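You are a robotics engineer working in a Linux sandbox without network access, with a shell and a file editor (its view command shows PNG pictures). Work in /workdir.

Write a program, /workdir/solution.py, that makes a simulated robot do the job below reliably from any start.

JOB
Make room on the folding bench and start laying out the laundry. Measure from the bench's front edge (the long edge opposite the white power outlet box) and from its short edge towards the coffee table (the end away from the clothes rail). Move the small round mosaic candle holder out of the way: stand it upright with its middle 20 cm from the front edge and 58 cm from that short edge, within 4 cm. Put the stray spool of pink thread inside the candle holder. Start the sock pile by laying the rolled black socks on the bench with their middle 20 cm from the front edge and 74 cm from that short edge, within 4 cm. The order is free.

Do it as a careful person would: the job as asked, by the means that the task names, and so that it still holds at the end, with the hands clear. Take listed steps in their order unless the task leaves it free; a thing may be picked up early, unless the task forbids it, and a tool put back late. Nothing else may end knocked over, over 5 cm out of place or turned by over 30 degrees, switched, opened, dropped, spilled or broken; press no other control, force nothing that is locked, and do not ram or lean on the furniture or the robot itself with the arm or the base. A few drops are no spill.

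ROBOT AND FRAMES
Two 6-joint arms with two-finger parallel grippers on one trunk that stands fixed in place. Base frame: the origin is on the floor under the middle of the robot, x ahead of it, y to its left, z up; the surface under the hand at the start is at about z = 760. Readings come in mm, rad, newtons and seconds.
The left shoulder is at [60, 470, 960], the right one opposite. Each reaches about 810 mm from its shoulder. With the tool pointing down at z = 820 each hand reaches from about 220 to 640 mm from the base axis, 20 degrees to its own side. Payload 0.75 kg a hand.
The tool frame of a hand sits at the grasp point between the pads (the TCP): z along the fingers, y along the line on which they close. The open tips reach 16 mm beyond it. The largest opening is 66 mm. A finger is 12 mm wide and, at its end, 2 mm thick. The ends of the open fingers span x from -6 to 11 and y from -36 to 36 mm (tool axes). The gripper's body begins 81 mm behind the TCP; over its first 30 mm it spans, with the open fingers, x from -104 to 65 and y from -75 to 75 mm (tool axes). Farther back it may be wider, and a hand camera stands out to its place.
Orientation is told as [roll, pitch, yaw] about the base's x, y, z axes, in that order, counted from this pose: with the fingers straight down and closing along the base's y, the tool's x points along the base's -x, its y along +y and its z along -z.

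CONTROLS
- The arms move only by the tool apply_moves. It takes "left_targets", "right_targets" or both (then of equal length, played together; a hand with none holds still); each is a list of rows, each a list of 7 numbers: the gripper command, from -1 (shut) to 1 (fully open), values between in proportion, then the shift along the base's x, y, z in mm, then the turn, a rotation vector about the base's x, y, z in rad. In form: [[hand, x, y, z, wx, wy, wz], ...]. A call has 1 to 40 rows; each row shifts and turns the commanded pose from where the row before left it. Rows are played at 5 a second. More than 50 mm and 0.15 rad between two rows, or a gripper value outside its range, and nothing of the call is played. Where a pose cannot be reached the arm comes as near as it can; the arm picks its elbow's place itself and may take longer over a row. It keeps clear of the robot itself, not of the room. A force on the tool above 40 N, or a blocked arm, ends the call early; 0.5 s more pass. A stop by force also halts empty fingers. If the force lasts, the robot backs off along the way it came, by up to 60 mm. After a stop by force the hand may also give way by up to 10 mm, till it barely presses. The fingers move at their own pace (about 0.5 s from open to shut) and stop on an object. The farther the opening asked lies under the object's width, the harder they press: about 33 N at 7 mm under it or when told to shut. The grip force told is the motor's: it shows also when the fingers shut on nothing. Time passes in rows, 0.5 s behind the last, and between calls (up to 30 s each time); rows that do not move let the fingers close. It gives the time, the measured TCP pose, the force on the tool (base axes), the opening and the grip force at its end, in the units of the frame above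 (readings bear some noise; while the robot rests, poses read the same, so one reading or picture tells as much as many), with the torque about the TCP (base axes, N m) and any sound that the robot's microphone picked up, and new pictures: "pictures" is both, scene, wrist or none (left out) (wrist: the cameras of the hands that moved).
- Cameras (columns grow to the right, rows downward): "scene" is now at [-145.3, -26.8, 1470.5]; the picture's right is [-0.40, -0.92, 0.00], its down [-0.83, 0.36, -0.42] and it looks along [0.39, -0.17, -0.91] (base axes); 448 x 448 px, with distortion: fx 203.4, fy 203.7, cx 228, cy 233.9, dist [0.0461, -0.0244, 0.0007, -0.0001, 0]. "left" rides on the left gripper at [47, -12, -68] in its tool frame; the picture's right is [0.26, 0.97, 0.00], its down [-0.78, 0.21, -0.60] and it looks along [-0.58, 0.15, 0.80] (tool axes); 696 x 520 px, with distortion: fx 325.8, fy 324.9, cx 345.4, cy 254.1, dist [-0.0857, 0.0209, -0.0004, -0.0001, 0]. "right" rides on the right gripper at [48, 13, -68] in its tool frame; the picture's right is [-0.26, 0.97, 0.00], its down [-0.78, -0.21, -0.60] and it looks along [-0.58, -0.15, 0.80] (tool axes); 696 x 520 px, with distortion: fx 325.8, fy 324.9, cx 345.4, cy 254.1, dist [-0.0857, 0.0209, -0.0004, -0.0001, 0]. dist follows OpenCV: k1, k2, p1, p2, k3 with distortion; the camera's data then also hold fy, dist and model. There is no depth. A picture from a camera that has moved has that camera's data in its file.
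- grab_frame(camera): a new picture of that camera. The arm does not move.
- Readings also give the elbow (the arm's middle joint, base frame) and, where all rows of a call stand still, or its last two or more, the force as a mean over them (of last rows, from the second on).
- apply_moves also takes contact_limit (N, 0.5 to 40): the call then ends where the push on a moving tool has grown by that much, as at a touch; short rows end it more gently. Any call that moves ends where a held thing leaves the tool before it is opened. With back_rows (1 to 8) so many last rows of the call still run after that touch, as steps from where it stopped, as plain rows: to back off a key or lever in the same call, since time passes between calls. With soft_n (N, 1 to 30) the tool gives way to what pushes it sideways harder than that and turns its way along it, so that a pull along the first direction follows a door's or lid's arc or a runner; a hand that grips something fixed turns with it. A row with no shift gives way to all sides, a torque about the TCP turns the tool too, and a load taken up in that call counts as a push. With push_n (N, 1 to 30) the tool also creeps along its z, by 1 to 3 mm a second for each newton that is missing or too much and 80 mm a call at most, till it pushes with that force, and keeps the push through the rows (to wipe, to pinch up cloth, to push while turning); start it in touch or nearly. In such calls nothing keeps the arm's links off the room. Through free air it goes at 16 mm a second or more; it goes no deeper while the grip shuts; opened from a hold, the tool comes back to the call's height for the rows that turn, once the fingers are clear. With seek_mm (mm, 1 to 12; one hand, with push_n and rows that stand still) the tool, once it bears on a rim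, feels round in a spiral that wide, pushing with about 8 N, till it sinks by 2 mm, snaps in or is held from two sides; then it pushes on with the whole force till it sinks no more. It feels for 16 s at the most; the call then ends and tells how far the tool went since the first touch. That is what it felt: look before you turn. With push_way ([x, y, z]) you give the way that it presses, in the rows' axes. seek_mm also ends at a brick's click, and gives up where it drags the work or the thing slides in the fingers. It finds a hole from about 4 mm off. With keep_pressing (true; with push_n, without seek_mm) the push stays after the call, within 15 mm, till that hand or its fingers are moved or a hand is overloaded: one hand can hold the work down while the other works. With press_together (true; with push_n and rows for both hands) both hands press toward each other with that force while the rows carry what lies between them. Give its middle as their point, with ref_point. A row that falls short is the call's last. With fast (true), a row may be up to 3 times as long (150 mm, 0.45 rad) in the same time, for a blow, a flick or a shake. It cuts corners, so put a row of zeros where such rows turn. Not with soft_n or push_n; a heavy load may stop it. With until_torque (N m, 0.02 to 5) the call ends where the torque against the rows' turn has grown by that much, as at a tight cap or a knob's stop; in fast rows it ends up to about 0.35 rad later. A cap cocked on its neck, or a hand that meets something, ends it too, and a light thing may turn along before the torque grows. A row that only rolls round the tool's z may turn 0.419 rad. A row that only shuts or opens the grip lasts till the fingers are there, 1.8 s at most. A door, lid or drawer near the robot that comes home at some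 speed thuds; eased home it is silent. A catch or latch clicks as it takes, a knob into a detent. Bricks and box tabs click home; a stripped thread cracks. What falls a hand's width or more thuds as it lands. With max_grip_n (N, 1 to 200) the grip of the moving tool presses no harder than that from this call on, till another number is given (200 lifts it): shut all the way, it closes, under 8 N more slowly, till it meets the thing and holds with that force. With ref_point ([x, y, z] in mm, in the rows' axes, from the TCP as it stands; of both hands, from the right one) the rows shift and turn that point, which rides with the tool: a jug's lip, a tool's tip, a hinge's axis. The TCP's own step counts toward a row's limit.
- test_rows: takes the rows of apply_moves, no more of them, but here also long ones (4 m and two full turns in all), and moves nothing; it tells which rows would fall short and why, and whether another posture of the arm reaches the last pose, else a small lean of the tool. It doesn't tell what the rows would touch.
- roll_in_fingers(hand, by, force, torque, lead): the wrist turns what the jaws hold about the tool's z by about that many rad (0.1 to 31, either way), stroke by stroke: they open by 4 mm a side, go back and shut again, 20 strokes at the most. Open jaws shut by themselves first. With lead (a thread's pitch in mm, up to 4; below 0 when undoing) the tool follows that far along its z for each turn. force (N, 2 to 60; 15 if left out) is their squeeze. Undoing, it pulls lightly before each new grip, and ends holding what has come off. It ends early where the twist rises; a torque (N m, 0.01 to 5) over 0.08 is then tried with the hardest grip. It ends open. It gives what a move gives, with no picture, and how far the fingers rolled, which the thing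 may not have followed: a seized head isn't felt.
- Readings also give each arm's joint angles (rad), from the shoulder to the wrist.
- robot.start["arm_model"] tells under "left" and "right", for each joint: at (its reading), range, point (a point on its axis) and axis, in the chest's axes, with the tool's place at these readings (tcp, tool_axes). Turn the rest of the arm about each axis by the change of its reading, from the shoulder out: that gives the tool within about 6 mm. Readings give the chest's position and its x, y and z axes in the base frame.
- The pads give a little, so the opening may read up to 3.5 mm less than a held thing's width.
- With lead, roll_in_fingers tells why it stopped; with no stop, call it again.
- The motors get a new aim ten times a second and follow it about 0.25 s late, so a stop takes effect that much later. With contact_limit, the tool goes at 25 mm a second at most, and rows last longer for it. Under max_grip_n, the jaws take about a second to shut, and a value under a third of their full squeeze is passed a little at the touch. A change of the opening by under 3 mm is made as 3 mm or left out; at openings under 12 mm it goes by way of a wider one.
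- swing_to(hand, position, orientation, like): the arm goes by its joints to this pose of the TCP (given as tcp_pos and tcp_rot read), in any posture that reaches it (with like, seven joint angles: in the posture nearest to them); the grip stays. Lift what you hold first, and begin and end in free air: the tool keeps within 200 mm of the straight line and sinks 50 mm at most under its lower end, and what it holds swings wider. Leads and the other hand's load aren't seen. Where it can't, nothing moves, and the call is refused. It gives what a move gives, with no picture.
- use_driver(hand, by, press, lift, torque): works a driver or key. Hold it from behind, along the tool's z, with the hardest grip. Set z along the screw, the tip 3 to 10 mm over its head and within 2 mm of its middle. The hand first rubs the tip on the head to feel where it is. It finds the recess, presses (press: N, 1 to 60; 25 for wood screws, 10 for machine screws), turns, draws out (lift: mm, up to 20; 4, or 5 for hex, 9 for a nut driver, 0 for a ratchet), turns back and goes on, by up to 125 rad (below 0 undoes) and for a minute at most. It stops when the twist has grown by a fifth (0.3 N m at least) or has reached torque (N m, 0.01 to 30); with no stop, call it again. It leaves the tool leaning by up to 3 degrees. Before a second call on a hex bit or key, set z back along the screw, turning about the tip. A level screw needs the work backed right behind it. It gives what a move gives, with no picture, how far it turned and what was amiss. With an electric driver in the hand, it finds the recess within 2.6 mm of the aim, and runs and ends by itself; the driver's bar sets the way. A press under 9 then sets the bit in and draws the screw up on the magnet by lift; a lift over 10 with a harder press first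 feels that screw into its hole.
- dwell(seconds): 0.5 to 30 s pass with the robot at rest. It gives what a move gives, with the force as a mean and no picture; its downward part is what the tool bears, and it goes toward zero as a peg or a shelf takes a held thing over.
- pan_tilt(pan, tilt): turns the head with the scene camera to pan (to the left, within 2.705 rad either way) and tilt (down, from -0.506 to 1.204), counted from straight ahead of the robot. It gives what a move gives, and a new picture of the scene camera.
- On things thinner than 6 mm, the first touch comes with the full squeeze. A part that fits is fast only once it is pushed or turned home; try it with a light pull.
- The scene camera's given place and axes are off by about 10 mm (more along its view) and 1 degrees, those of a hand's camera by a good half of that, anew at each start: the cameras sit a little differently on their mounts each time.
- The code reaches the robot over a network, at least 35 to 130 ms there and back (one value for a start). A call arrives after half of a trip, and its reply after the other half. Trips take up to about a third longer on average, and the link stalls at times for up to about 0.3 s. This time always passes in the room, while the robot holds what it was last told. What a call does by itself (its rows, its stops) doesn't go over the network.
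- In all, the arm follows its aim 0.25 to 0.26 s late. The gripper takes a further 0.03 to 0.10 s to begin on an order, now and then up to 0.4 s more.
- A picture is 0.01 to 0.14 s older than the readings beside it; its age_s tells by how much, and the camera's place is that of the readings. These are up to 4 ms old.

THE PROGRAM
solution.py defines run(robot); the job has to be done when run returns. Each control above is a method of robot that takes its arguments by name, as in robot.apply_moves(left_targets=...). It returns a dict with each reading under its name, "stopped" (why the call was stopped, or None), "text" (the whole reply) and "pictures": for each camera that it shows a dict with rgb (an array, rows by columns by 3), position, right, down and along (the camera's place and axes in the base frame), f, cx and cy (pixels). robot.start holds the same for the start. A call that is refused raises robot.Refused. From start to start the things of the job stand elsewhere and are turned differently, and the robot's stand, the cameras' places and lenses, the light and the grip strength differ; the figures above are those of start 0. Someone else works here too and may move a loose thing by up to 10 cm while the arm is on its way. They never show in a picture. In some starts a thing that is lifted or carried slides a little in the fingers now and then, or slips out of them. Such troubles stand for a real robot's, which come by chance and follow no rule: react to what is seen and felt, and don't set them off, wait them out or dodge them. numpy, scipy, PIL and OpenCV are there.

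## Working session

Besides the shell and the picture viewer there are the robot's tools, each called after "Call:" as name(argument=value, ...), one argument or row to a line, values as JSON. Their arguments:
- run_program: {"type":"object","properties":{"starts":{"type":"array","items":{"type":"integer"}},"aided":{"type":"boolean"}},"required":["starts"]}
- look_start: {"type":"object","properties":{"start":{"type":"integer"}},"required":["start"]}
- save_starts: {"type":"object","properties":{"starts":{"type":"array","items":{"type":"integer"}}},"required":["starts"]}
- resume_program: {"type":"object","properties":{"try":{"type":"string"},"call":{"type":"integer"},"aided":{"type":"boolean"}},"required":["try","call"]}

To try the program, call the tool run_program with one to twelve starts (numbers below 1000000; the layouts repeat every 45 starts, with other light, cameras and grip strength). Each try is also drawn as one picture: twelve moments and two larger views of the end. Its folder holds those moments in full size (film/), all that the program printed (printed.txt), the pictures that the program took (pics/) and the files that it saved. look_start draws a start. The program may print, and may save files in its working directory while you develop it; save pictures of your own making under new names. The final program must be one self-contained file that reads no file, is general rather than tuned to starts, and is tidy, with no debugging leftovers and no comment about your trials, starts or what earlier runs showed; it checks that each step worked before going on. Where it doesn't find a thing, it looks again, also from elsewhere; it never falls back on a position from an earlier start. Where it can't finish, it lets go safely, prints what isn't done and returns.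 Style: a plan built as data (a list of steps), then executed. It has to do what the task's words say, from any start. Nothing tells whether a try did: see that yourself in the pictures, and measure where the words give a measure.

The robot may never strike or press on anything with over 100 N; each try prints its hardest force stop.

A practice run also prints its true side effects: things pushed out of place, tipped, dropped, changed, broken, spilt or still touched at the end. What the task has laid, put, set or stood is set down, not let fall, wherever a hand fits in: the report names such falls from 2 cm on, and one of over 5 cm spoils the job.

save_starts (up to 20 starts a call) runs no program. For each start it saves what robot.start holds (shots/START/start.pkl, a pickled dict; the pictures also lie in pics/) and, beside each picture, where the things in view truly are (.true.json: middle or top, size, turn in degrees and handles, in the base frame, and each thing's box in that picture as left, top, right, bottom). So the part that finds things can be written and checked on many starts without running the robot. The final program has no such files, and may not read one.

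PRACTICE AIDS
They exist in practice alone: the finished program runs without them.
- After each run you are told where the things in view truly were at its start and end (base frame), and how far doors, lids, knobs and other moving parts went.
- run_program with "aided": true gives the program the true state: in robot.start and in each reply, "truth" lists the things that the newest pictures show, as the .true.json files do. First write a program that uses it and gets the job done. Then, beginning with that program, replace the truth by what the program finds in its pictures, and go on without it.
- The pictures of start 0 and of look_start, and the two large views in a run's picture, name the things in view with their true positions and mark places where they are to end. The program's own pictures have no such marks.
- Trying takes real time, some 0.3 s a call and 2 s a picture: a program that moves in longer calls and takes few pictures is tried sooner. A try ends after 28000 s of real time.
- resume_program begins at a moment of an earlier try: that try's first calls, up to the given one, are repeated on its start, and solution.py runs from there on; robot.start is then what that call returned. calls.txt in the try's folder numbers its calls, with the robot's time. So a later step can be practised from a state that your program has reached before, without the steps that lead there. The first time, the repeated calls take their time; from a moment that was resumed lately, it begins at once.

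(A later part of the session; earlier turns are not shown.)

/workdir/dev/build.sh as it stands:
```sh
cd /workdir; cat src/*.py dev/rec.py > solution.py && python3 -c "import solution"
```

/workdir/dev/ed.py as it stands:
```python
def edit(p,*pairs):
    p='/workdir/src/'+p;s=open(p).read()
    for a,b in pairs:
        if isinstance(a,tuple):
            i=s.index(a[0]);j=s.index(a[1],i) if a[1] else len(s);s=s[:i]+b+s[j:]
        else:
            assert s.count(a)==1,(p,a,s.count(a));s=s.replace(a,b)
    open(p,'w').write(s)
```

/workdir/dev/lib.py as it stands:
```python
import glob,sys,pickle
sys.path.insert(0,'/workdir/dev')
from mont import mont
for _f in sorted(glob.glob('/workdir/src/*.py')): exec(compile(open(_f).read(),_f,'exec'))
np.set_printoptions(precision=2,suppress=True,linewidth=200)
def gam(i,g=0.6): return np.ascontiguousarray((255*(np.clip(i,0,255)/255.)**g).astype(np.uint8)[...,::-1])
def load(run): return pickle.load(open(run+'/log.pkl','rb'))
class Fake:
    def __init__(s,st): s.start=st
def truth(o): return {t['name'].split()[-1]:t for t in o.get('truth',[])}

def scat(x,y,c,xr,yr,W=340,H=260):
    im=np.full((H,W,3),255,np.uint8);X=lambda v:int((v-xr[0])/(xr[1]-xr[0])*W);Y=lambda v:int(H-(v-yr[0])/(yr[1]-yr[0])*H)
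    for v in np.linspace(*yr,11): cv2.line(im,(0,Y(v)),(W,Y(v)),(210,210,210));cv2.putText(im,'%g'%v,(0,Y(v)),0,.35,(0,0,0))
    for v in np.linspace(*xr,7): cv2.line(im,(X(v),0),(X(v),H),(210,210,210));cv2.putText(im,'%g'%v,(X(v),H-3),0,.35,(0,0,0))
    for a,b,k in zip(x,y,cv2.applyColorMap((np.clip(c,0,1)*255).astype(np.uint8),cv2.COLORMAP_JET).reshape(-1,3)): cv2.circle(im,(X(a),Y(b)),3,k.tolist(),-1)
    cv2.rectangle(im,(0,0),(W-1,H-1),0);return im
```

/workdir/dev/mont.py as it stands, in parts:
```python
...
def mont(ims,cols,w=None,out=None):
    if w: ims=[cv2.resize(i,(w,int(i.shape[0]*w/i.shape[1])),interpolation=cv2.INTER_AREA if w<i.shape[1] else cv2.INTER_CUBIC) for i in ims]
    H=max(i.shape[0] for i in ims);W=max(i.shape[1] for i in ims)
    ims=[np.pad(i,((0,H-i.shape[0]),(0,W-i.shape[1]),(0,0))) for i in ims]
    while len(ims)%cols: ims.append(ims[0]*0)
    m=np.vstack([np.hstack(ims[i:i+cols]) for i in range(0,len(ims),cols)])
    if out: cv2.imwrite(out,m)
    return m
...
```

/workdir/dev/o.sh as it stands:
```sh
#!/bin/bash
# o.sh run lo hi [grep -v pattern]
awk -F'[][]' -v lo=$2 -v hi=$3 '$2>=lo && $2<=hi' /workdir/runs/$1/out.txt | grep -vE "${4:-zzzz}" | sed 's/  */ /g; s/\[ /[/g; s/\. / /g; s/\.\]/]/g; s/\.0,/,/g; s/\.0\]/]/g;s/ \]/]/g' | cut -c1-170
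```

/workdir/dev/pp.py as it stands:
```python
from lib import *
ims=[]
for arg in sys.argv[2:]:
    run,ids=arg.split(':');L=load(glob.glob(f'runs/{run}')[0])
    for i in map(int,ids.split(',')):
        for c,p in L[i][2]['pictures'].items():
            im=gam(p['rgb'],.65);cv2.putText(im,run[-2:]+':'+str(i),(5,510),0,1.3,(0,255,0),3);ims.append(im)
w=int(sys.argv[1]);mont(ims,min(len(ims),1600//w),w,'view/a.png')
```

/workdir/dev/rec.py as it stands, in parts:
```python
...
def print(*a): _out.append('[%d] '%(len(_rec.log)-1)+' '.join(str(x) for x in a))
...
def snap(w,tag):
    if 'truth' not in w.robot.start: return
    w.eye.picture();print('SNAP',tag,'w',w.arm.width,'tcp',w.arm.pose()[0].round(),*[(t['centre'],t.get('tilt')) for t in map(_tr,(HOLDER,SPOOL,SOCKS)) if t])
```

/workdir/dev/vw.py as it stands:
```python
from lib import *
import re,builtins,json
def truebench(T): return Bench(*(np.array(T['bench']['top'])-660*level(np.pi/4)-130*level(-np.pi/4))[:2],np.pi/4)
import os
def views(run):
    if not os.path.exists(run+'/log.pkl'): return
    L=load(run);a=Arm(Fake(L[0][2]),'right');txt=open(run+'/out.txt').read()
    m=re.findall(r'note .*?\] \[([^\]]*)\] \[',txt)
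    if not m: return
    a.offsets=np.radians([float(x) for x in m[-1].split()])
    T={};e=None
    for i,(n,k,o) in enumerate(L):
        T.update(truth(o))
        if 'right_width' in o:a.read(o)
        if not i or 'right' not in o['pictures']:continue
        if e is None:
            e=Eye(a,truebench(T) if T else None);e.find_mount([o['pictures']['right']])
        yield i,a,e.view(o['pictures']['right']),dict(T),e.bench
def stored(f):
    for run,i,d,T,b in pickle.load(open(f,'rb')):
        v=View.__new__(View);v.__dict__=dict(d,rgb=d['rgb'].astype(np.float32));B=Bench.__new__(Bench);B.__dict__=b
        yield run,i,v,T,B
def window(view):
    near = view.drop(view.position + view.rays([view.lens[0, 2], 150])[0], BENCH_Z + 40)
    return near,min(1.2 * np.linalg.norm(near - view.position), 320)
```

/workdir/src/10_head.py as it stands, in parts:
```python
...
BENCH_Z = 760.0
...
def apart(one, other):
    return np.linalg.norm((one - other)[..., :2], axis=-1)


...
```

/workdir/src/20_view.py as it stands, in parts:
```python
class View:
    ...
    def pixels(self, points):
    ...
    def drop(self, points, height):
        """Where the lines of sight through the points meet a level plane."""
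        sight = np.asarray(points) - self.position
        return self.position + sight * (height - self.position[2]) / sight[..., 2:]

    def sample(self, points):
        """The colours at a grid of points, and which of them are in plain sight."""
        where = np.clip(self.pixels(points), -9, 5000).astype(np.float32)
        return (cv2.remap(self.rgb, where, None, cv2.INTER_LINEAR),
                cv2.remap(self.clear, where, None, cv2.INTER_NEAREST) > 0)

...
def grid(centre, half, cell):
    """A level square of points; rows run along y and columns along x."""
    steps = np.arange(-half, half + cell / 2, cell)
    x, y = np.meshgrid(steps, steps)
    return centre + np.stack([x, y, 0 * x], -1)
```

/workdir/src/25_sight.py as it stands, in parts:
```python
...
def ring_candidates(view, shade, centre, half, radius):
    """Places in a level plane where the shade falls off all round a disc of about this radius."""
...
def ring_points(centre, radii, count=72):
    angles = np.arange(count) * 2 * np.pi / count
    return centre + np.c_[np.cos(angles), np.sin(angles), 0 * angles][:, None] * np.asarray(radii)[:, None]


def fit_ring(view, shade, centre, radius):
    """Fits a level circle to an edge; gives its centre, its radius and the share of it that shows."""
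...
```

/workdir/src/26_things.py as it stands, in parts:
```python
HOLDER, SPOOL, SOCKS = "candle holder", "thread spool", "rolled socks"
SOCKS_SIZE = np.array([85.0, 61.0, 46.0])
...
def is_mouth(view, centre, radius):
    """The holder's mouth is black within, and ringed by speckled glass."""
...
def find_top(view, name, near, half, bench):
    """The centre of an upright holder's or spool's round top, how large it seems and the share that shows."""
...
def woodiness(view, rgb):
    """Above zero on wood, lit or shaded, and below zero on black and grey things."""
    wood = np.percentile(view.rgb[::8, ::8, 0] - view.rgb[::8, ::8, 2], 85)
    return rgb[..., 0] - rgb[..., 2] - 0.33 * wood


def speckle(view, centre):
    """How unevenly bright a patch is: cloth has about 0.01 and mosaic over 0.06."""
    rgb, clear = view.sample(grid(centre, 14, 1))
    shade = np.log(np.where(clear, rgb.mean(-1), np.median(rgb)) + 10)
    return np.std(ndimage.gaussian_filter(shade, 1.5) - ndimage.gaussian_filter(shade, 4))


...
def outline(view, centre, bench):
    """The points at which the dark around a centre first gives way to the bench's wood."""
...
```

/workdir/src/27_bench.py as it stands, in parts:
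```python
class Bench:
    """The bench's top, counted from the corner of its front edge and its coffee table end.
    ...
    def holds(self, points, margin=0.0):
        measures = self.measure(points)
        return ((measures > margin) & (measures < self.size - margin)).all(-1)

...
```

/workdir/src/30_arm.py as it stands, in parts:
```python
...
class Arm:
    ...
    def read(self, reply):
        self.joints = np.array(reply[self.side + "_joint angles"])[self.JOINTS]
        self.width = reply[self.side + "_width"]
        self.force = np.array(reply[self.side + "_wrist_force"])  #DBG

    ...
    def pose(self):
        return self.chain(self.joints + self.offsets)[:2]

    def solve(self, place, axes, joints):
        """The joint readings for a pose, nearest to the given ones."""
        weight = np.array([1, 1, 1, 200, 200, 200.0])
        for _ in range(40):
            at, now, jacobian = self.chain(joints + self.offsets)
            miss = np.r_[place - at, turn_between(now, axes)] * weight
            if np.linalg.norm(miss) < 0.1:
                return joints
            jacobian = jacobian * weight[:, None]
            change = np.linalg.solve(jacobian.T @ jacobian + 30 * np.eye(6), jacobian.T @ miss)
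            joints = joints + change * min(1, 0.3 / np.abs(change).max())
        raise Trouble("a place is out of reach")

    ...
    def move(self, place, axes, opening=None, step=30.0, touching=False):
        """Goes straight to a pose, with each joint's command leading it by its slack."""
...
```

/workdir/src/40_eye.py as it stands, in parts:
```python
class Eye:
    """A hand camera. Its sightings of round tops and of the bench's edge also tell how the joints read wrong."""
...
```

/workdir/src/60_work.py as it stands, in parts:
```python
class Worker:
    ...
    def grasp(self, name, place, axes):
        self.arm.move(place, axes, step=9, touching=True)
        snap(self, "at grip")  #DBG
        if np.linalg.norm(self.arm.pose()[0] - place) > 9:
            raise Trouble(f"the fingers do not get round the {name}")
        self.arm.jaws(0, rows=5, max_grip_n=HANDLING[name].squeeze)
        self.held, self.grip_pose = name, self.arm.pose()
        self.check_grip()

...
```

```bash
cd /workdir && bash dev/o.sh 012_start24 42 56 "note|edge|easiest"; bash dev/o.sh 017_start13 48 58 "note|edge|easiest";  bash dev/o.sh 012_start29 16 26 "note|edge"; bash dev/o.sh 012_start20 28 40 "note|edge"
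```

```text
[42] move [495 -184 910] [0.4 0.9 6.4] [0 -0.01 0] q [0.6 0.52 1.31 -0.03 1.13 0.02] F [-17.3 -11.1 -3.7] w 66.0
[43] seen ('thread spool', ([520., -168., 801]), ([-3., -3]))
[44] move [518 -170 862] [1.7 1.2 3.5] [0 -0 -0.01] q [0.59 0.72 1.13 -0.02 1.17 0.03] F [-20.7 -12.7 -1] w 60.0
[45] seen ('thread spool', ([519., -169., 801]), ([-4., -4]))
[46] move [519 -169 832] [1.2 -0.2 1.2] [0 -0.01 0] q [0.59 0.76 1.17 -0.03 1.08 0.02] F [5.7 3.3 4.9] w 48.0
[47] seen ('thread spool', ([519., -169., 801]), ([-4., -4]))
[48] move [521 -168 812] [-2.5 -2.9 -5.7] [-0.01 0.02 -0.01] q [0.59 0.8 1.18 -0.03 1.06 0.03] F [-11.1 -8.7 3.6] w 48.0
[49] SNAP at grip w 48.0 tcp [518 -171 807] ([316, -281, 794], 0) ([523, -165, 781], 0) ([304, -130, 781], None)
[50] in hand [0.85 1.06 5.96]
[50] route [452.75 -205.78 801] 28.0
[51] move [520 -170 835] [-3.8 -2.5 -1.3] [-0.01 0.01 -0] q [0.59 0.76 1.17 -0.03 1.11 0.03] F [-3.6 -2.8 -9] w 26.6
[52] SNAP lifted w 26.6 tcp [516 -172 834] ([316, -281, 794], 0) ([521, -168, 808], 0) ([304, -130, 781], None)
[53] move [453 -206 835] [0.1 -0.5 -3.2] [-0 0.01 -0] q [0.61 0.53 1.59 -0.03 0.91 0.05] F [16.9 10 -3.3] w 26.6
[54] move [386 -241 835] [-0.1 1.9 -2.5] [-0 -0 0] q [0.64 0.33 1.94 -0.04 0.76 0.07] F [12.2 9.7 -4] w 26.6
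[55] SNAP carried w 26.6 tcp [386 -239 833] ([316, -281, 794], 0) ([392, -236, 807], 1) ([304, -130, 781], None)
[56] move [386 -241 895] [-0.6 -1.2 -0.2] [0 -0 0.01] q [0.63 0.2 1.88 -0.03 0.94 0.05] F [-1.9 -0.5 -10.1] w 26.6
[48] move [511 -178 910] [-3.5 1.7 6.7] [-0 -0 -0] q [0.58 0.57 1.22 -0.02 1.17 0.01] F [-18.8 -12.4 -2.9] w 66.0
[49] seen ('thread spool', ([521., -170., 801]), ([-11., 1]))
[50] move [519 -172 862] [4.8 -0.6 2.4] [0 -0.01 0] q [0.57 0.71 1.14 -0.02 1.15 -0.02] F [-19.5 -12.1 -0.3] w 60.1
[51] seen ('thread spool', ([522., -170., 801]), ([-10., 1]))
[52] move [522 -170 832] [0.5 2.2 0.2] [0 -0 -0] q [0.58 0.76 1.16 -0.02 1.09 -0] F [4.8 3.3 5.6] w 48.0
[53] seen ('thread spool', ([523., -169., 801]), ([-9., 2]))
[54] move [524 -168 812] [-3 -0.5 -5.4] [-0.01 0.02 0.01] q [0.58 0.81 1.16 -0.02 1.06 -0.01] F [-7.8 -4.8 3] w 48.0
[55] SNAP at grip w 48.0 tcp [521 -168 807] ([357, -322, 794], 0) ([532, -171, 781], 0) ([340, -166, 781], None)
[56] in hand [1.03 -1.18 5.96]
[57] move [522 -168 835] [-2.2 -1.4 -2] [-0.01 0.01 0] q [0.58 0.77 1.14 -0.02 1.13 -0.01] F [-2.4 -1.2 -8.7] w 26.6
[58] move [505 -183 835] [0.4 1.9 -0.5] [0.02 -0 -0.01] q [0.78 0.67 1.46 -0.76 0.93 1.11] F [2.1 0.7 4] w 26.6
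[16] move [526 -46 910] [0.2 -1.5 5.6] [0.01 -0.04 -0.01] q [0.72 0.64 1.25 -0.02 0.65 0.02] F [9.9 10.6 -3.4] w 65.9
[17] seen ('candle holder', ([610., -7., 828]), ([3., 6]))
[17] easiest [0.7 -1 0.88] 19.0
[18] move [588 -30 874] [0.1 1.3 -2.4] [0.03 -0.01 0.03] q [0.66 0.82 1.2 0.21 0.25 1.36] F [-15.8 -10.8 3] w 40.2
[19] seen ('candle holder', ([609., -7., 828]), ([2., 6]))
[20] move [604 -15 855] [0.2 0.5 -0.1] [0.01 0.01 -0] q [0.67 0.93 1.02 0.05 0.33 1.53] F [-19.8 -16.4 3.1] w 12.1
[21] seen ('candle holder', ([607., -7., 828]), ([-0., 6]))
[22] move [623 2 832] [0.4 1 5.2] [-0 -0.01 0] q [0.68 1.09 0.78 0.03 0.41 1.54] F [-25.3 -19.9 5.2] w 12.1
[23] SNAP at grip w 12.1 tcp [624 3 837] ([612, -9, 794], 0) ([477, -205, 781], 0) ([269, -166, 781], None)
[24] easiest [1.5] 1.3
[24] route [441.32 -113.14 828] 28.0
[25] move [624 3 865] [-1.2 1.7 8] [0.01 -0.01 0] q [0.68 1.03 0.77 0.04 0.46 1.54] F [16.8 14.7 -9.4] w 3.1
[26] SNAP lifted w 3.1 tcp [623 5 873] ([617, -2, 829], 9) ([477, -205, 781], 0) ([269, -166, 781], None)
[28] move [398 -131 970] [-0.7 1.3 1.8] [0 0 0.01] q [0.79 0.44 1.25 -0.04 1.5 -0.07] F [0.4 0.8 -7.4] w 65.5
[29] seen ('candle holder', ([398., -42., 828]), ([7., 8]))
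[29] easiest [13.6 0.15] 0.3
[30] move [390 -53 910] [1.2 -0.9 0.2] [-0.01 0 -0] q [0.9 0.57 1.25 -0.04 1.23 -0.07] F [-10.4 -15.3 -0.3] w 65.5
[31] seen ('candle holder', ([397., -43., 828]), ([6., 7])) ('thread spool', ([561., -162., 801]), ([8., 6]))
[31] easiest [-0.1 1 0.58] 0.0
[32] move [383 -38 881] [0.8 2.5 1.6] [0.01 -0 -0.01] q [1.12 0.6 1.4 -0.69 1.07 -0.1] F [0.4 1.8 5.8] w 39.4
[33] seen ('candle holder', ([396., -44., 828]), ([5., 6]))
[34] move [398 -40 857] [-0.6 0.3 -3.2] [-0.01 -0 -0] q [1.1 0.67 1.4 -0.71 1.02 -0.09] F [-6.6 -11.2 3] w 16.6
[35] seen ('candle holder', ([396., -43., 828]), ([5., 7]))
[36] move [417 -42 827] [1.1 1.2 4.6] [0.01 -0 0] q [1.06 0.72 1.37 -0.72 0.96 -0.1] F [-8.5 -13.3 4.4] w 16.6
[37] SNAP at grip w 16.6 tcp [418 -41 832] ([391, -50, 794], 0) ([553, -168, 781], 0) ([304, -130, 781], None)
[38] easiest [-0.5] 0.7
[38] route [451.62 -211.06 828] 28.0
[39] move [419 -41 857] [-0.4 0.3 5] [0.01 -0 0] q [1.06 0.67 1.36 -0.7 1 -0.14] F [0.4 -0.4 -11.6] w 3.4
[40] SNAP lifted w 3.4 tcp [418 -41 862] ([391, -46, 829], 9) ([553, -168, 781], 0) ([304, -130, 781], None)
```

```bash
cd /workdir && cat > /tmp/e.py <<'E'
import sys; sys.path.insert(0,'/workdir/dev')
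from ed import edit
edit('60_work.py',
 ('''        self.arm.move(place, axes, step=9, touching=True)
        snap(self, "at grip")  #DBG
        if np.linalg.norm(self.arm.pose()[0] - place) > 9:
''','''        """Makes the last move in, once more if the soft joints miss it, and shuts the fingers."""
        self.arm.move(place, axes, step=9, touching=True)
        if 3.5 < self.arm.miss(place) < 9:
            self.arm.move(place, axes, touching=True)
        print("GRASP")  #DBG
        snap(self, "at grip")  #DBG
        if self.arm.miss(place) > 9:
'''))
edit('30_arm.py',
 ('''    def solve(self''','''    def miss(self, place):
        return np.linalg.norm(self.pose()[0] - place)

    def solve(self'''))
E
python3 /tmp/e.py; sh dev/build.sh
```

```text
(no output)
```

Call:
run_program(
  starts=[31,32,33,34,45,46,47,48,49,50,51,52],
)

```text
start 31: the program ran to its end; ended at 131 s after 92 calls; force stops 0; side effects: none; picture: runs/018_start31/film.png
truly, at the start (base frame, mm): mosaic candle holder middle [421.0, 42.0, 794.0], turned -23.0 degrees; front of the bench top [283.0, -212.0, 760.0], turned -135.0 degrees; thread spool middle [561.0, -158.0, 781.0], turned -17.0 degrees; rolled socks middle [269.0, -166.0, 781.0]; washcloth middle [407.0, -461.0, 766.0], its own corners [[417.0, -295.0, 763.0], [242.0, -533.0, 763.0], [276.0, -499.0, 769.0], [509.0, -327.0, 763.0]], 59% lying open
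truly, at the end (base frame, mm): mosaic candle holder middle [280.0, -317.0, 794.0], turned 17.0 degrees; front of the bench top [283.0, -212.0, 760.0], turned -135.0 degrees; thread spool middle [279.0, -318.0, 786.0], turned -61.0 degrees; rolled socks middle [402.0, -197.0, 781.0]; washcloth middle [407.0, -461.0, 766.0], its own corners [[417.0, -295.0, 763.0], [242.0, -533.0, 763.0], [276.0, -499.0, 769.0], [509.0, -327.0, 763.0]], 59% lying open

start 32: the program ran to its end; ended at 131 s after 94 calls; force stops 0; side effects: none; picture: runs/018_start32/film.png
truly, at the start (base frame, mm): mosaic candle holder middle [458.0, -62.0, 794.0], turned 120.0 degrees; front of the bench top [318.0, -177.0, 760.0], turned -135.0 degrees; thread spool middle [503.0, -202.0, 781.0], turned -73.0 degrees; rolled socks middle [304.0, -130.0, 781.0]; washcloth middle [443.0, -426.0, 766.0], its own corners [[452.0, -259.0, 763.0], [277.0, -497.0, 763.0], [311.0, -464.0, 769.0], [544.0, -292.0, 763.0]], 59% lying open
truly, at the end (base frame, mm): mosaic candle holder middle [310.0, -281.0, 794.0], turned 104.0 degrees; front of the bench top [318.0, -177.0, 760.0], turned -135.0 degrees; thread spool middle [309.0, -283.0, 786.0], turned -69.0 degrees; rolled socks middle [426.0, -171.0, 781.0]; washcloth middle [443.0, -426.0, 766.0], its own corners [[452.0, -259.0, 763.0], [277.0, -497.0, 763.0], [311.0, -464.0, 769.0], [544.0, -292.0, 763.0]], 59% lying open

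start 33: the program ran to its end; ended at 138 s after 92 calls; force stops 0; side effects: none; picture: runs/018_start33/film.png
truly, at the start (base frame, mm): mosaic candle holder middle [496.0, 13.0, 794.0], turned -1.0 degrees; front of the bench top [283.0, -212.0, 760.0], turned -135.0 degrees; thread spool middle [581.0, -87.0, 781.0], turned -100.0 degrees; rolled socks middle [269.0, -166.0, 781.0]
truly, at the end (base frame, mm): mosaic candle holder middle [279.0, -315.0, 794.0], turned -74.0 degrees; front of the bench top [283.0, -212.0, 760.0], turned -135.0 degrees; thread spool middle [279.0, -317.0, 786.0], turned -156.0 degrees; rolled socks middle [396.0, -202.0, 781.0]; washcloth middle [407.0, -461.0, 766.0], its own corners [[416.0, -295.0, 763.0], [242.0, -533.0, 763.0], [276.0, -499.0, 769.0], [509.0, -328.0, 763.0]], 59% lying open

start 34: the program ran to its end; ended at 132 s after 94 calls; force stops 0; side effects: none; picture: runs/018_start34/film.png
truly, at the start (base frame, mm): mosaic candle holder middle [551.0, 22.0, 794.0], turned -103.0 degrees; front of the bench top [354.0, -212.0, 760.0], turned -135.0 degrees; thread spool middle [588.0, -194.0, 781.0], turned 174.0 degrees; rolled socks middle [340.0, -166.0, 781.0]; washcloth middle [478.0, -461.0, 766.0], its own corners [[487.0, -295.0, 763.0], [313.0, -533.0, 763.0], [346.0, -499.0, 769.0], [580.0, -328.0, 763.0]], 59% lying open
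truly, at the end (base frame, mm): mosaic candle holder middle [342.0, -312.0, 794.0], turned -80.0 degrees; front of the bench top [354.0, -212.0, 760.0], turned -135.0 degrees; thread spool middle [343.0, -313.0, 786.0], turned 145.0 degrees; rolled socks middle [448.0, -197.0, 781.0]; washcloth middle [478.0, -461.0, 766.0], its own corners [[487.0, -295.0, 763.0], [313.0, -533.0, 763.0], [346.0, -499.0, 769.0], [580.0, -328.0, 763.0]], 59% lying open

start 45: the program ran to its end; ended at 127 s after 89 calls; force stops 0; side effects: none; picture: runs/018_start45/film.png
truly, at the start (base frame, mm): mosaic candle holder middle [562.0, 15.0, 794.0], turned -37.0 degrees; front of the bench top [318.0, -177.0, 760.0], turned -135.0 degrees; thread spool middle [486.0, -204.0, 781.0], turned -32.0 degrees; rolled socks middle [304.0, -130.0, 781.0]; washcloth middle [443.0, -426.0, 766.0], its own corners [[452.0, -259.0, 763.0], [277.0, -497.0, 763.0], [311.0, -464.0, 769.0], [544.0, -292.0, 763.0]], 59% lying open
truly, at the end (base frame, mm): mosaic candle holder middle [303.0, -281.0, 794.0], turned 34.0 degrees; front of the bench top [318.0, -177.0, 760.0], turned -135.0 degrees; thread spool middle [304.0, -279.0, 786.0], turned -34.0 degrees; rolled socks middle [427.0, -166.0, 781.0]; washcloth middle [443.0, -426.0, 766.0], its own corners [[452.0, -259.0, 763.0], [277.0, -497.0, 763.0], [311.0, -464.0, 769.0], [544.0, -292.0, 763.0]], 59% lying open

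start 46: the program ran to its end; ended at 126 s after 89 calls; force stops 0; side effects: none; picture: runs/018_start46/film.png
truly, at the start (base frame, mm): mosaic candle holder middle [426.0, 16.0, 794.0], turned 120.0 degrees; front of the bench top [354.0, -141.0, 760.0], turned -135.0 degrees; thread spool middle [524.0, -146.0, 781.0], turned -103.0 degrees; rolled socks middle [340.0, -95.0, 781.0]
truly, at the end (base frame, mm): mosaic candle holder middle [350.0, -241.0, 794.0], turned 151.0 degrees; front of the bench top [354.0, -141.0, 760.0], turned -135.0 degrees; thread spool middle [350.0, -239.0, 786.0], turned -101.0 degrees; rolled socks middle [466.0, -130.0, 781.0]; washcloth middle [478.0, -391.0, 766.0], its own corners [[487.0, -224.0, 763.0], [313.0, -462.0, 763.0], [346.0, -429.0, 769.0], [580.0, -257.0, 763.0]], 59% lying open

start 47: the program ran to its end; ended at 119 s after 89 calls; force stops 0; side effects: none; picture: runs/018_start47/film.png
truly, at the start (base frame, mm): mosaic candle holder middle [295.0, -71.0, 794.0], turned 104.0 degrees; front of the bench top [283.0, -212.0, 760.0], turned -135.0 degrees; thread spool middle [460.0, -236.0, 781.0], turned 63.0 degrees; rolled socks middle [269.0, -166.0, 781.0]; washcloth middle [407.0, -461.0, 766.0], its own corners [[416.0, -295.0, 763.0], [242.0, -533.0, 763.0], [276.0, -499.0, 769.0], [509.0, -328.0, 763.0]], 59% lying open
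truly, at the end (base frame, mm): mosaic candle holder middle [284.0, -317.0, 794.0], turned 74.0 degrees; front of the bench top [283.0, -212.0, 760.0], turned -135.0 degrees; thread spool middle [286.0, -316.0, 786.0], turned 62.0 degrees; rolled socks middle [403.0, -201.0, 781.0]; washcloth middle [407.0, -461.0, 766.0], its own corners [[416.0, -295.0, 763.0], [242.0, -533.0, 763.0], [276.0, -499.0, 769.0], [509.0, -328.0, 763.0]], 59% lying open

start 48: the program ran to its end; ended at 119 s after 88 calls; force stops 0; side effects: none; picture: runs/018_start48/film.png
truly, at the start (base frame, mm): mosaic candle holder middle [418.0, -168.0, 794.0], turned 132.0 degrees; front of the bench top [247.0, -247.0, 760.0], turned -135.0 degrees; thread spool middle [517.0, -152.0, 781.0], turned 20.0 degrees; rolled socks middle [234.0, -201.0, 781.0]; washcloth middle [372.0, -497.0, 766.0], its own corners [[381.0, -330.0, 763.0], [207.0, -568.0, 763.0], [240.0, -535.0, 769.0], [474.0, -363.0, 763.0]], 59% lying open
truly, at the end (base frame, mm): mosaic candle holder middle [246.0, -354.0, 794.0], turned 126.0 degrees; front of the bench top [247.0, -247.0, 760.0], turned -135.0 degrees; thread spool middle [249.0, -354.0, 786.0], turned 19.0 degrees; rolled socks middle [354.0, -243.0, 781.0]; washcloth middle [372.0, -497.0, 766.0], its own corners [[381.0, -330.0, 763.0], [207.0, -568.0, 763.0], [240.0, -535.0, 769.0], [474.0, -363.0, 763.0]], 59% lying open

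start 49: the program ran to its end; ended at 244 s after 169 calls; force stops 0; side effects: none; picture: runs/018_start49/film.png
truly, at the start (base frame, mm): mosaic candle holder middle [436.0, 2.0, 794.0], turned 16.0 degrees; front of the bench top [247.0, -247.0, 760.0], turned -135.0 degrees; thread spool middle [536.0, -158.0, 781.0], turned 84.0 degrees; rolled socks middle [234.0, -201.0, 781.0]; washcloth middle [372.0, -497.0, 766.0], its own corners [[381.0, -330.0, 763.0], [207.0, -568.0, 763.0], [240.0, -535.0, 769.0], [474.0, -363.0, 763.0]], 59% lying open
truly, at the end (base frame, mm): mosaic candle holder middle [246.0, -348.0, 794.0], turned -88.0 degrees; front of the bench top [247.0, -247.0, 760.0], turned -135.0 degrees; thread spool middle [246.0, -341.0, 786.0], turned 125.0 degrees; rolled socks middle [353.0, -240.0, 781.0]; washcloth middle [372.0, -497.0, 766.0], its own corners [[381.0, -330.0, 763.0], [207.0, -568.0, 763.0], [240.0, -535.0, 769.0], [474.0, -363.0, 763.0]], 59% lying open

start 50: the program ran to its end; ended at 137 s after 101 calls; force stops 0; side effects: none; picture: runs/018_start50/film.png
truly, at the start (base frame, mm): mosaic candle holder middle [419.0, -172.0, 794.0], turned 106.0 degrees; front of the bench top [318.0, -177.0, 760.0], turned -135.0 degrees; thread spool middle [522.0, -205.0, 781.0], turned -133.0 degrees; rolled socks middle [304.0, -130.0, 781.0]; washcloth middle [443.0, -426.0, 766.0], its own corners [[452.0, -259.0, 763.0], [277.0, -497.0, 763.0], [311.0, -464.0, 769.0], [544.0, -292.0, 763.0]], 59% lying open
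truly, at the end (base frame, mm): mosaic candle holder middle [308.0, -285.0, 794.0], turned 95.0 degrees; front of the bench top [318.0, -177.0, 760.0], turned -135.0 degrees; thread spool middle [308.0, -283.0, 786.0], turned -132.0 degrees; rolled socks middle [425.0, -171.0, 781.0]; washcloth middle [443.0, -426.0, 766.0], its own corners [[452.0, -259.0, 763.0], [277.0, -497.0, 763.0], [311.0, -464.0, 769.0], [544.0, -292.0, 763.0]], 59% lying open

start 51: the program ran to its end; ended at 128 s after 92 calls; force stops 0; side effects: none; picture: runs/018_start51/film.png
truly, at the start (base frame, mm): mosaic candle holder middle [433.0, -123.0, 794.0], turned 70.0 degrees; front of the bench top [318.0, -177.0, 760.0], turned -135.0 degrees; thread spool middle [552.0, -165.0, 781.0], turned -106.0 degrees; rolled socks middle [304.0, -130.0, 781.0]; washcloth middle [443.0, -426.0, 766.0], its own corners [[452.0, -259.0, 763.0], [277.0, -497.0, 763.0], [311.0, -464.0, 769.0], [544.0, -292.0, 763.0]], 59% lying open
truly, at the end (base frame, mm): mosaic candle holder middle [310.0, -286.0, 794.0], turned 85.0 degrees; front of the bench top [318.0, -177.0, 760.0], turned -135.0 degrees; thread spool middle [311.0, -284.0, 786.0], turned -135.0 degrees; rolled socks middle [425.0, -173.0, 781.0]; washcloth middle [443.0, -426.0, 766.0], its own corners [[452.0, -259.0, 763.0], [277.0, -497.0, 763.0], [311.0, -464.0, 769.0], [544.0, -292.0, 763.0]], 59% lying open

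start 52: the program ran to its end; ended at 127 s after 91 calls; force stops 0; side effects: none; picture: runs/018_start52/film.png
truly, at the start (base frame, mm): mosaic candle holder middle [515.0, -86.0, 794.0], turned 8.0 degrees; front of the bench top [389.0, -177.0, 760.0], turned -135.0 degrees; thread spool middle [636.0, -149.0, 781.0], turned 20.0 degrees; rolled socks middle [375.0, -130.0, 781.0]; washcloth middle [513.0, -426.0, 766.0], its own corners [[523.0, -259.0, 763.0], [348.0, -497.0, 763.0], [382.0, -464.0, 769.0], [615.0, -292.0, 763.0]], 59% lying open
truly, at the end (base frame, mm): mosaic candle holder middle [392.0, -279.0, 794.0], turned -36.0 degrees; front of the bench top [389.0, -177.0, 760.0], turned -135.0 degrees; thread spool middle [393.0, -278.0, 786.0], turned 61.0 degrees; rolled socks middle [498.0, -165.0, 781.0]; washcloth middle [513.0, -426.0, 766.0], its own corners [[523.0, -259.0, 763.0], [348.0, -497.0, 763.0], [382.0, -464.0, 769.0], [615.0, -292.0, 763.0]], 59% lying open
```

```bash
cd /workdir; cat > dev/w.sh <<'E'
cd /workdir; grep -HE "While|Not done" runs/$1_*/out.txt | sed 's/While trying to//; s/put the spool into the candle holder/SPOOL/; s/stand the candle holder in its place/HOLDER/; s/lay the socks in their place/SOCKS/; s/.out.txt//' | cut -c10-140; echo all done: $(grep -l "All done" runs/$1_*/out.txt | wc -l)
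for d in runs/$1_*; do echo -n "${d#*start}:$(grep STEP $d/out.txt | awk '{printf substr($3,1,2) "."}') "; done; echo
E
sh dev/w.sh 018; bash dev/o.sh 018_start49 10 169 "move|note|edge|easiest"
```

```text
start32:[13]  HOLDER: the candle holder is no longer where it was
start34:[14]  HOLDER: the candle holder is no longer where it was
start49:[136]  SOCKS: the rolled socks cannot be found
all done: 12
31:ta.me.ca.se.st.pu.la.ta. 32:ta.me.ca.st.st.pu.la.ta. 33:ta.me.ca.st.pu.la.ta. 34:ta.me.ca.se.st.st.pu.la.ta. 45:me.ca.st.pu.la.ta. 46:ta.me.ca.st.pu.la.ta. 47:me.ca.se.st.pu.la.ta. 48:me.ca.st.pu.la.ta. 49:ta.me.ca.st.pu.la.la.ta. 50:ta.me.ca.se.st.pu.la.ta. 51:ta.me.ca.se.st.pu.la.ta. 52:ta.me.ca.se.st.pu.la.ta. 
[11] seen ('candle holder', ([429., 4., 828]), None)
[13] seen ('candle holder', ([437., -0., 828]), None)
[15] seen ('candle holder', ([437., -0., 828]), None)
[16] GRASP
[17] route [338.29 -239.5 828] 28.0
[34] seen ('candle holder', ([244., -351., 828]), None)
[36] seen ('candle holder', ([243., -351., 828]), None)
[36] STEP put the spool into the candle holder
[38] seen ('thread spool', ([536., -162., 801]), None)
[40] seen ('thread spool', ([534., -163., 801]), None)
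[42] seen ('thread spool', ([533., -162., 801]), None)
[43] GRASP
[44] in hand [4.81 0.93 8.16]
[44] route [423.86 -233.91 800.99] 28.0
[50] seen ('candle holder', ([244., -350., 828]), None)
[62] seen ('candle holder', ([244., -351., 828]), None)
[62] STEP lay the socks in their place
[64] seen ('candle holder', ([209., -201., 828]), None)
[66] seen
[68] seen ('candle holder', ([243., -347., 828]), None) ('rolled socks', ([225., -207., 783]), None)
[70] seen
[72] seen
[74] seen
[76] seen
[78] seen
[80] seen ('candle holder', ([243., -347., 828]), None)
[82] seen
[84] seen
[86] seen
[88] seen
[90] seen
[92] seen
[94] seen
[96] seen
[98] seen
[100] seen
[102] seen
[104] seen
[106] seen
[108] seen
[110] seen
[112] seen
[114] seen
[116] seen
[118] seen
[120] seen
[122] seen
[124] seen
[126] seen
[128] seen
[130] seen
[132] seen
[134] seen
[136] seen
[136] While trying to lay the socks in their place: the rolled socks cannot be found
[136] STEP lay the socks in their place
[138] seen
[140] seen ('rolled socks', ([231., -200., 783]), None)
[142] seen ('rolled socks', ([226., -204., 783]), None)
[144] seen ('rolled socks', ([230., -201., 783]), None)
[146] seen ('rolled socks', ([231., -202., 783]), None)
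[147] GRASP
[148] route [291.74 -219.61 783] 28.0
[162] seen ('rolled socks', ([347., -241., 783]), None)
[164] seen ('candle holder', ([242., -347., 828]), None) ('rolled socks', ([344., -244., 783]), None)
[166] seen ('candle holder', ([242., -347., 828]), None) ('rolled socks', ([344., -244., 783]), None)
[168] seen ('rolled socks', ([347., -241., 783]), None)
[168] STEP take the hands away
[169] All done.
```

```bash
cd /workdir && python3 dev/pp.py 530 018_start49:64,66,70,138,140,142; python3 - <<'E'
import sys;sys.path.insert(0,'dev')
p='dev/vw.py';s=open(p).read()
s=s.replace("e=Eye(a,truebench(T) if T else None)","e=Eye(a,truebench(T) if T else Bench(*[float(x) for x in re.findall(r'bench \\[([^\\]]*)\\]',txt)[-1].split()][6:]))")
open(p,'w').write(s)
E
cat > dev/t46.py <<'E'
from vw import *
run,ids=sys.argv[1].split(':');ids=list(map(int,ids.split(',')));ims=[]
for i,a,view,T,bench in views('runs/'+run):
    if i not in ids: continue
    near,half=window(view)
    points = grid(np.r_[near[:2], BENCH_Z + SOCKS_SIZE[2] / 2], half + 50, 2.5)
    rgb, clear = view.sample(points)
    dark = (ndimage.gaussian_filter(woodiness(view, rgb), 1) < 0) & clear & bench.holds(points, -20)
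    depth = ndimage.gaussian_filter(2.5 * ndimage.distance_transform_edt(dark), 1.5)
    im=gam(view.rgb);im[woodiness(view,cv2.blur(view.rgb,(3,3)))<0,0]=200
    for guess in points[(depth == ndimage.maximum_filter(depth, 5)) & (depth > 18) & (depth < 42)]:
        edges = outline(view, guess, bench)
        cv2.circle(im,tuple(view.pixels(guess).astype(int).tolist()),5,(0,0,255),-1)
        if len(edges)<8: continue
        for p in view.pixels(edges): cv2.circle(im,tuple(p.astype(int).tolist()),2,(0,255,0),-1)
        lines = np.stack([view.drop(edges, BENCH_Z + height) for height in np.linspace(0, SOCKS_SIZE[2], 31)], 1)
        fit = min((least_squares(socks_gaps, np.r_[guess[:2], heading], args=(lines,), loss="cauchy", f_scale=2,x_scale=[1, 1, 0.03]) for heading in (0, 1, 2)), key=lambda fit: fit.cost)
        print(i,guess,len(edges),round(float(speckle(view,guess)),3),fit.x,np.sum(np.abs(fit.fun) < 2.5))
    print(i,'holder',find_top(view,HOLDER,near,half,bench))
    ims.append(im)
mont(ims,3,530,'view/b.png')
E
python3 dev/t46.py 018_start49:64,66,70,138,140,142
```

```text
64 [ 463.26 -290.07  783.  ] 21 0.039 [ 470.79 -298.69    0.77] 17
64 [ 223.26 -202.57  783.  ] 54 0.01 [ 224.74 -204.11    2.52] 50
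64 [ 148.26 -162.57  783.  ] 12 0.027 [ 147.22 -184.19    1.78] 11
64 holder None
66 [ 230.67 -188.81  783.  ] 38 0.03 [ 229.18 -199.96    2.33] 32
66 holder None
70 [ 471.19 -318.32  783.  ] 20 0.005 [ 471.5  -314.26    2.38] 18
70 [ 226.19 -205.82  783.  ] 57 0.012 [ 225.54 -205.33    2.5 ] 43
70 [ 146.19 -163.32  783.  ] 11 0.022 [ 146.49 -188.64    1.73] 10
70 holder None
138 [ 456.48 -316.04  783.  ] 20 0.014 [ 470.42 -313.65    2.42] 18
138 [ 223.98 -203.54  783.  ] 56 0.012 [ 225.68 -204.93    2.45] 42
138 [ 143.98 -168.54  783.  ] 12 0.025 [ 146.92 -191.32    1.75] 11
138 holder None
140 [ 247.21 -208.02  783.  ] 40 0.018 [ 230.66 -200.5     2.33] 36
140 [ 234.71 -193.02  783.  ] 39 0.026 [ 230.22 -200.07   -0.84] 34
140 holder None
142 [ 463.09 -306.44  783.  ] 22 0.024 [ 472.22 -311.93    2.45] 20
142 [ 225.59 -203.94  783.  ] 55 0.011 [ 225.97 -204.19    2.53] 47
142 [ 150.59 -158.94  783.  ] 11 0.054 [ 147.59 -185.      1.7 ] 11
142 holder None
```

View /workdir/view/a.png

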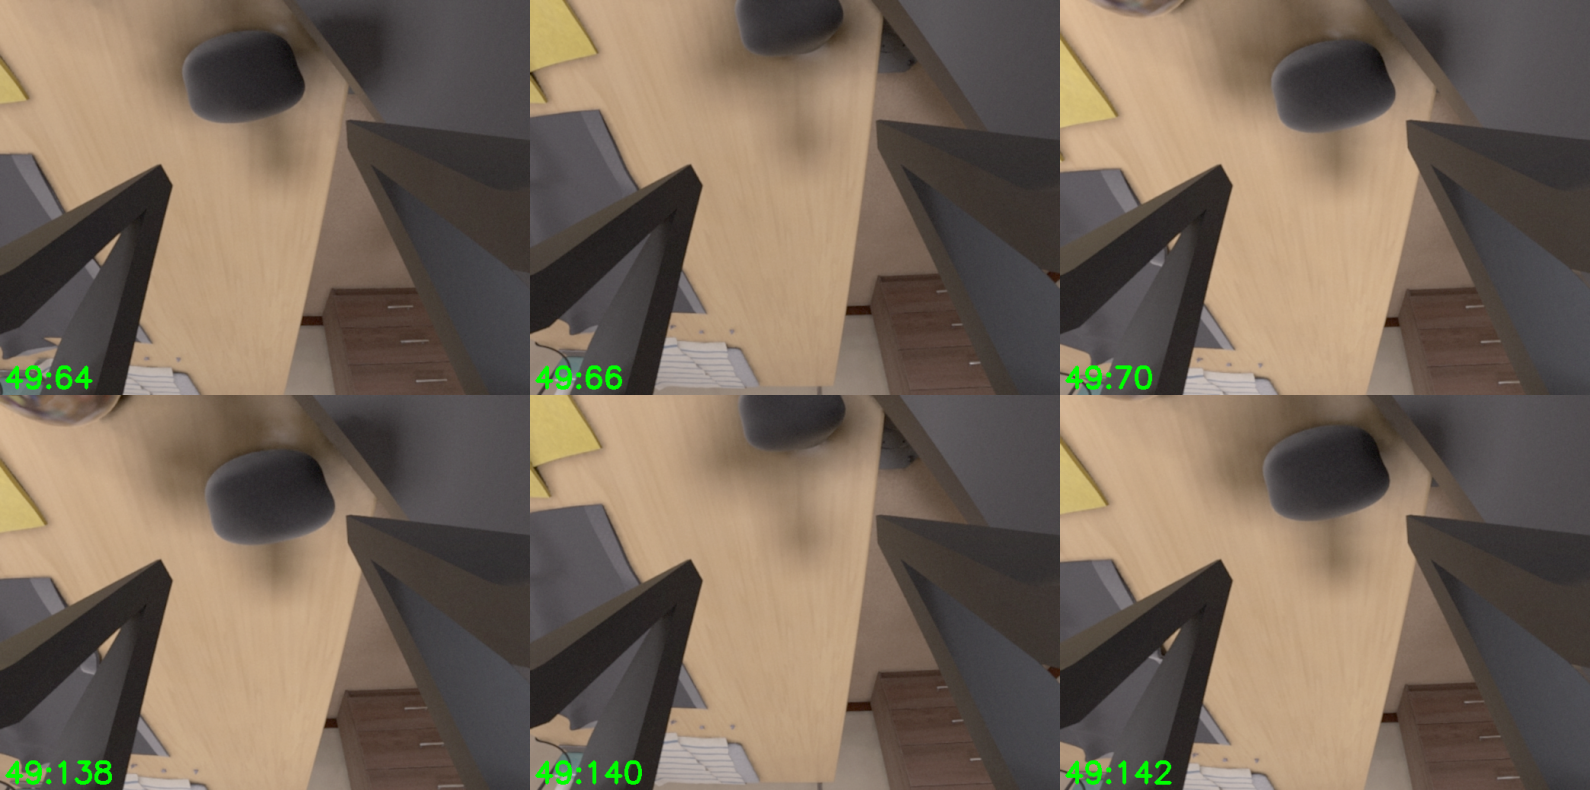

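View /workdir/view/b.png

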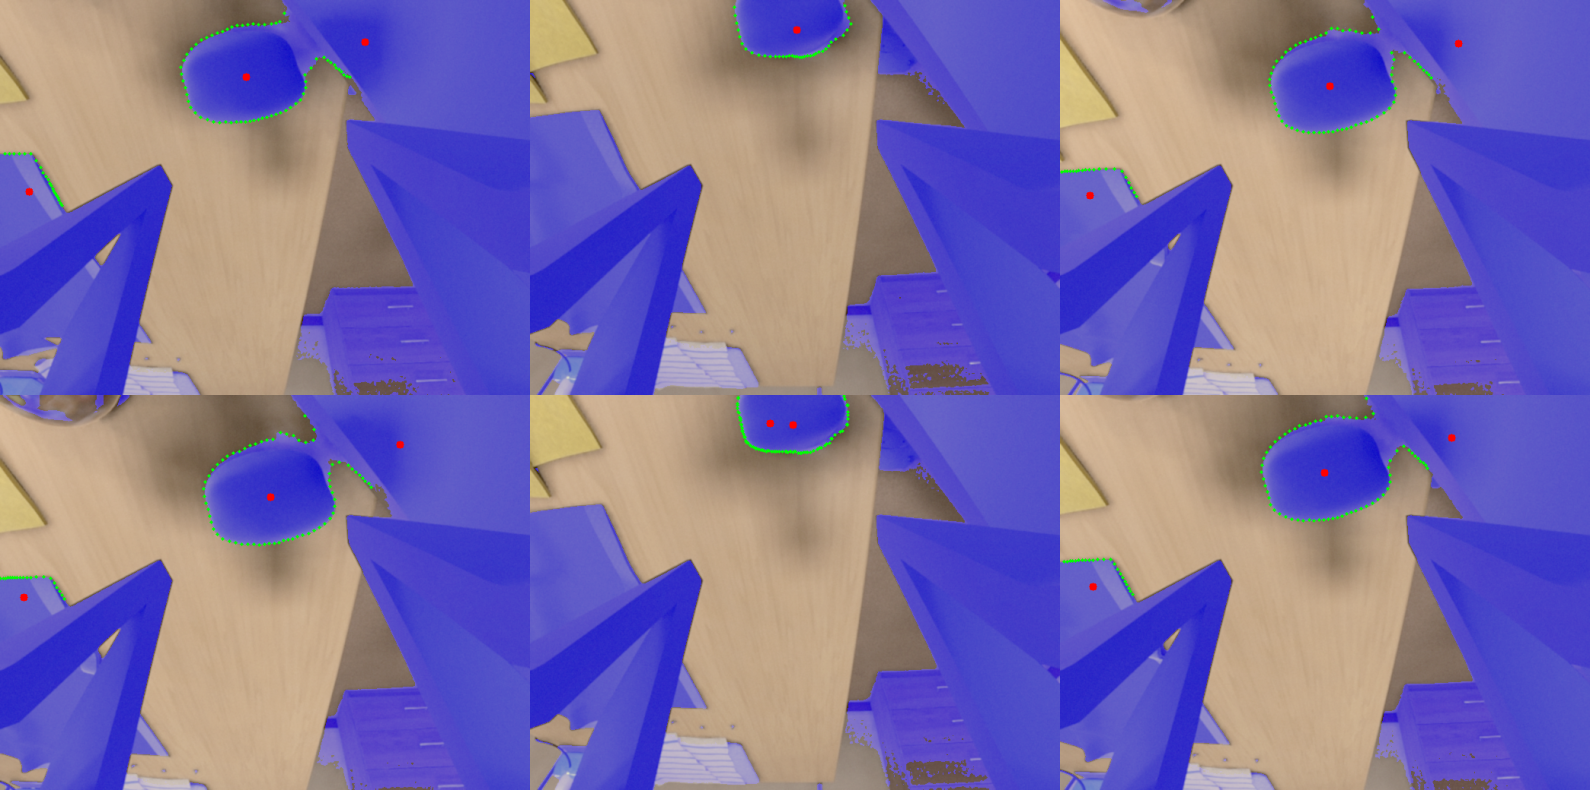

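```bash
cd /workdir && nproc; free -g | head -2; df -h . | tail -1; cat > dev/t47.py <<'E'
import os;os.environ['OMP_NUM_THREADS']='1';os.environ['OPENBLAS_NUM_THREADS']='1'
from vw import *
from multiprocessing import Pool
cv2.setNumThreads(1)
def job(run):
    R=[]
    for i,a,v,T,B in views(run):
        near,half=window(v)
        for g in ring_candidates(v,darkness,np.r_[near[:2],828],half,18.7):
            d=np.linalg.norm(g-v.position)
            if not B.holds(g) or d>420: continue
            c,r,sh=fit_ring(v,darkness,g,18.7)
            if sh<.3 or not .75<r/18.7<1.3: continue
            lab=-1 if 'holder' not in T else int(apart(c,np.array(T['holder']['centre']))<45)
            rgb,cl=v.sample(ring_points(c,r*np.arange(0,1.81,.05),144))
            R.append(dict(run=run[5:],i=i,c=c,r=r,sh=sh,d=d,lab=lab,tilt=T.get('holder',{}).get('tilt'),ok=is_mouth(v,c,r),rgb=rgb.astype(np.float16),cl=cl,im=gam(v.sample(grid(c,40,.6))[0],.5)))
    return R
if __name__=='__main__':
    with Pool(int(os.cpu_count())) as p: R=sum(p.map(job,sorted(glob.glob('runs/009_*')+glob.glob('runs/01[02478]_*')),1),[])
    pickle.dump(R,open('/tmp/m.pkl','wb'));print(len(R))
E
time python3 dev/t47.py
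```

```text
2
               total        used        free      shared  buff/cache   available
Mem:               3           0           3           0           0           3
/dev/vda        252G   11G   71G  13% /
9983
real	4m33.198s
user	8m35.043s
sys	0m15.522s
```

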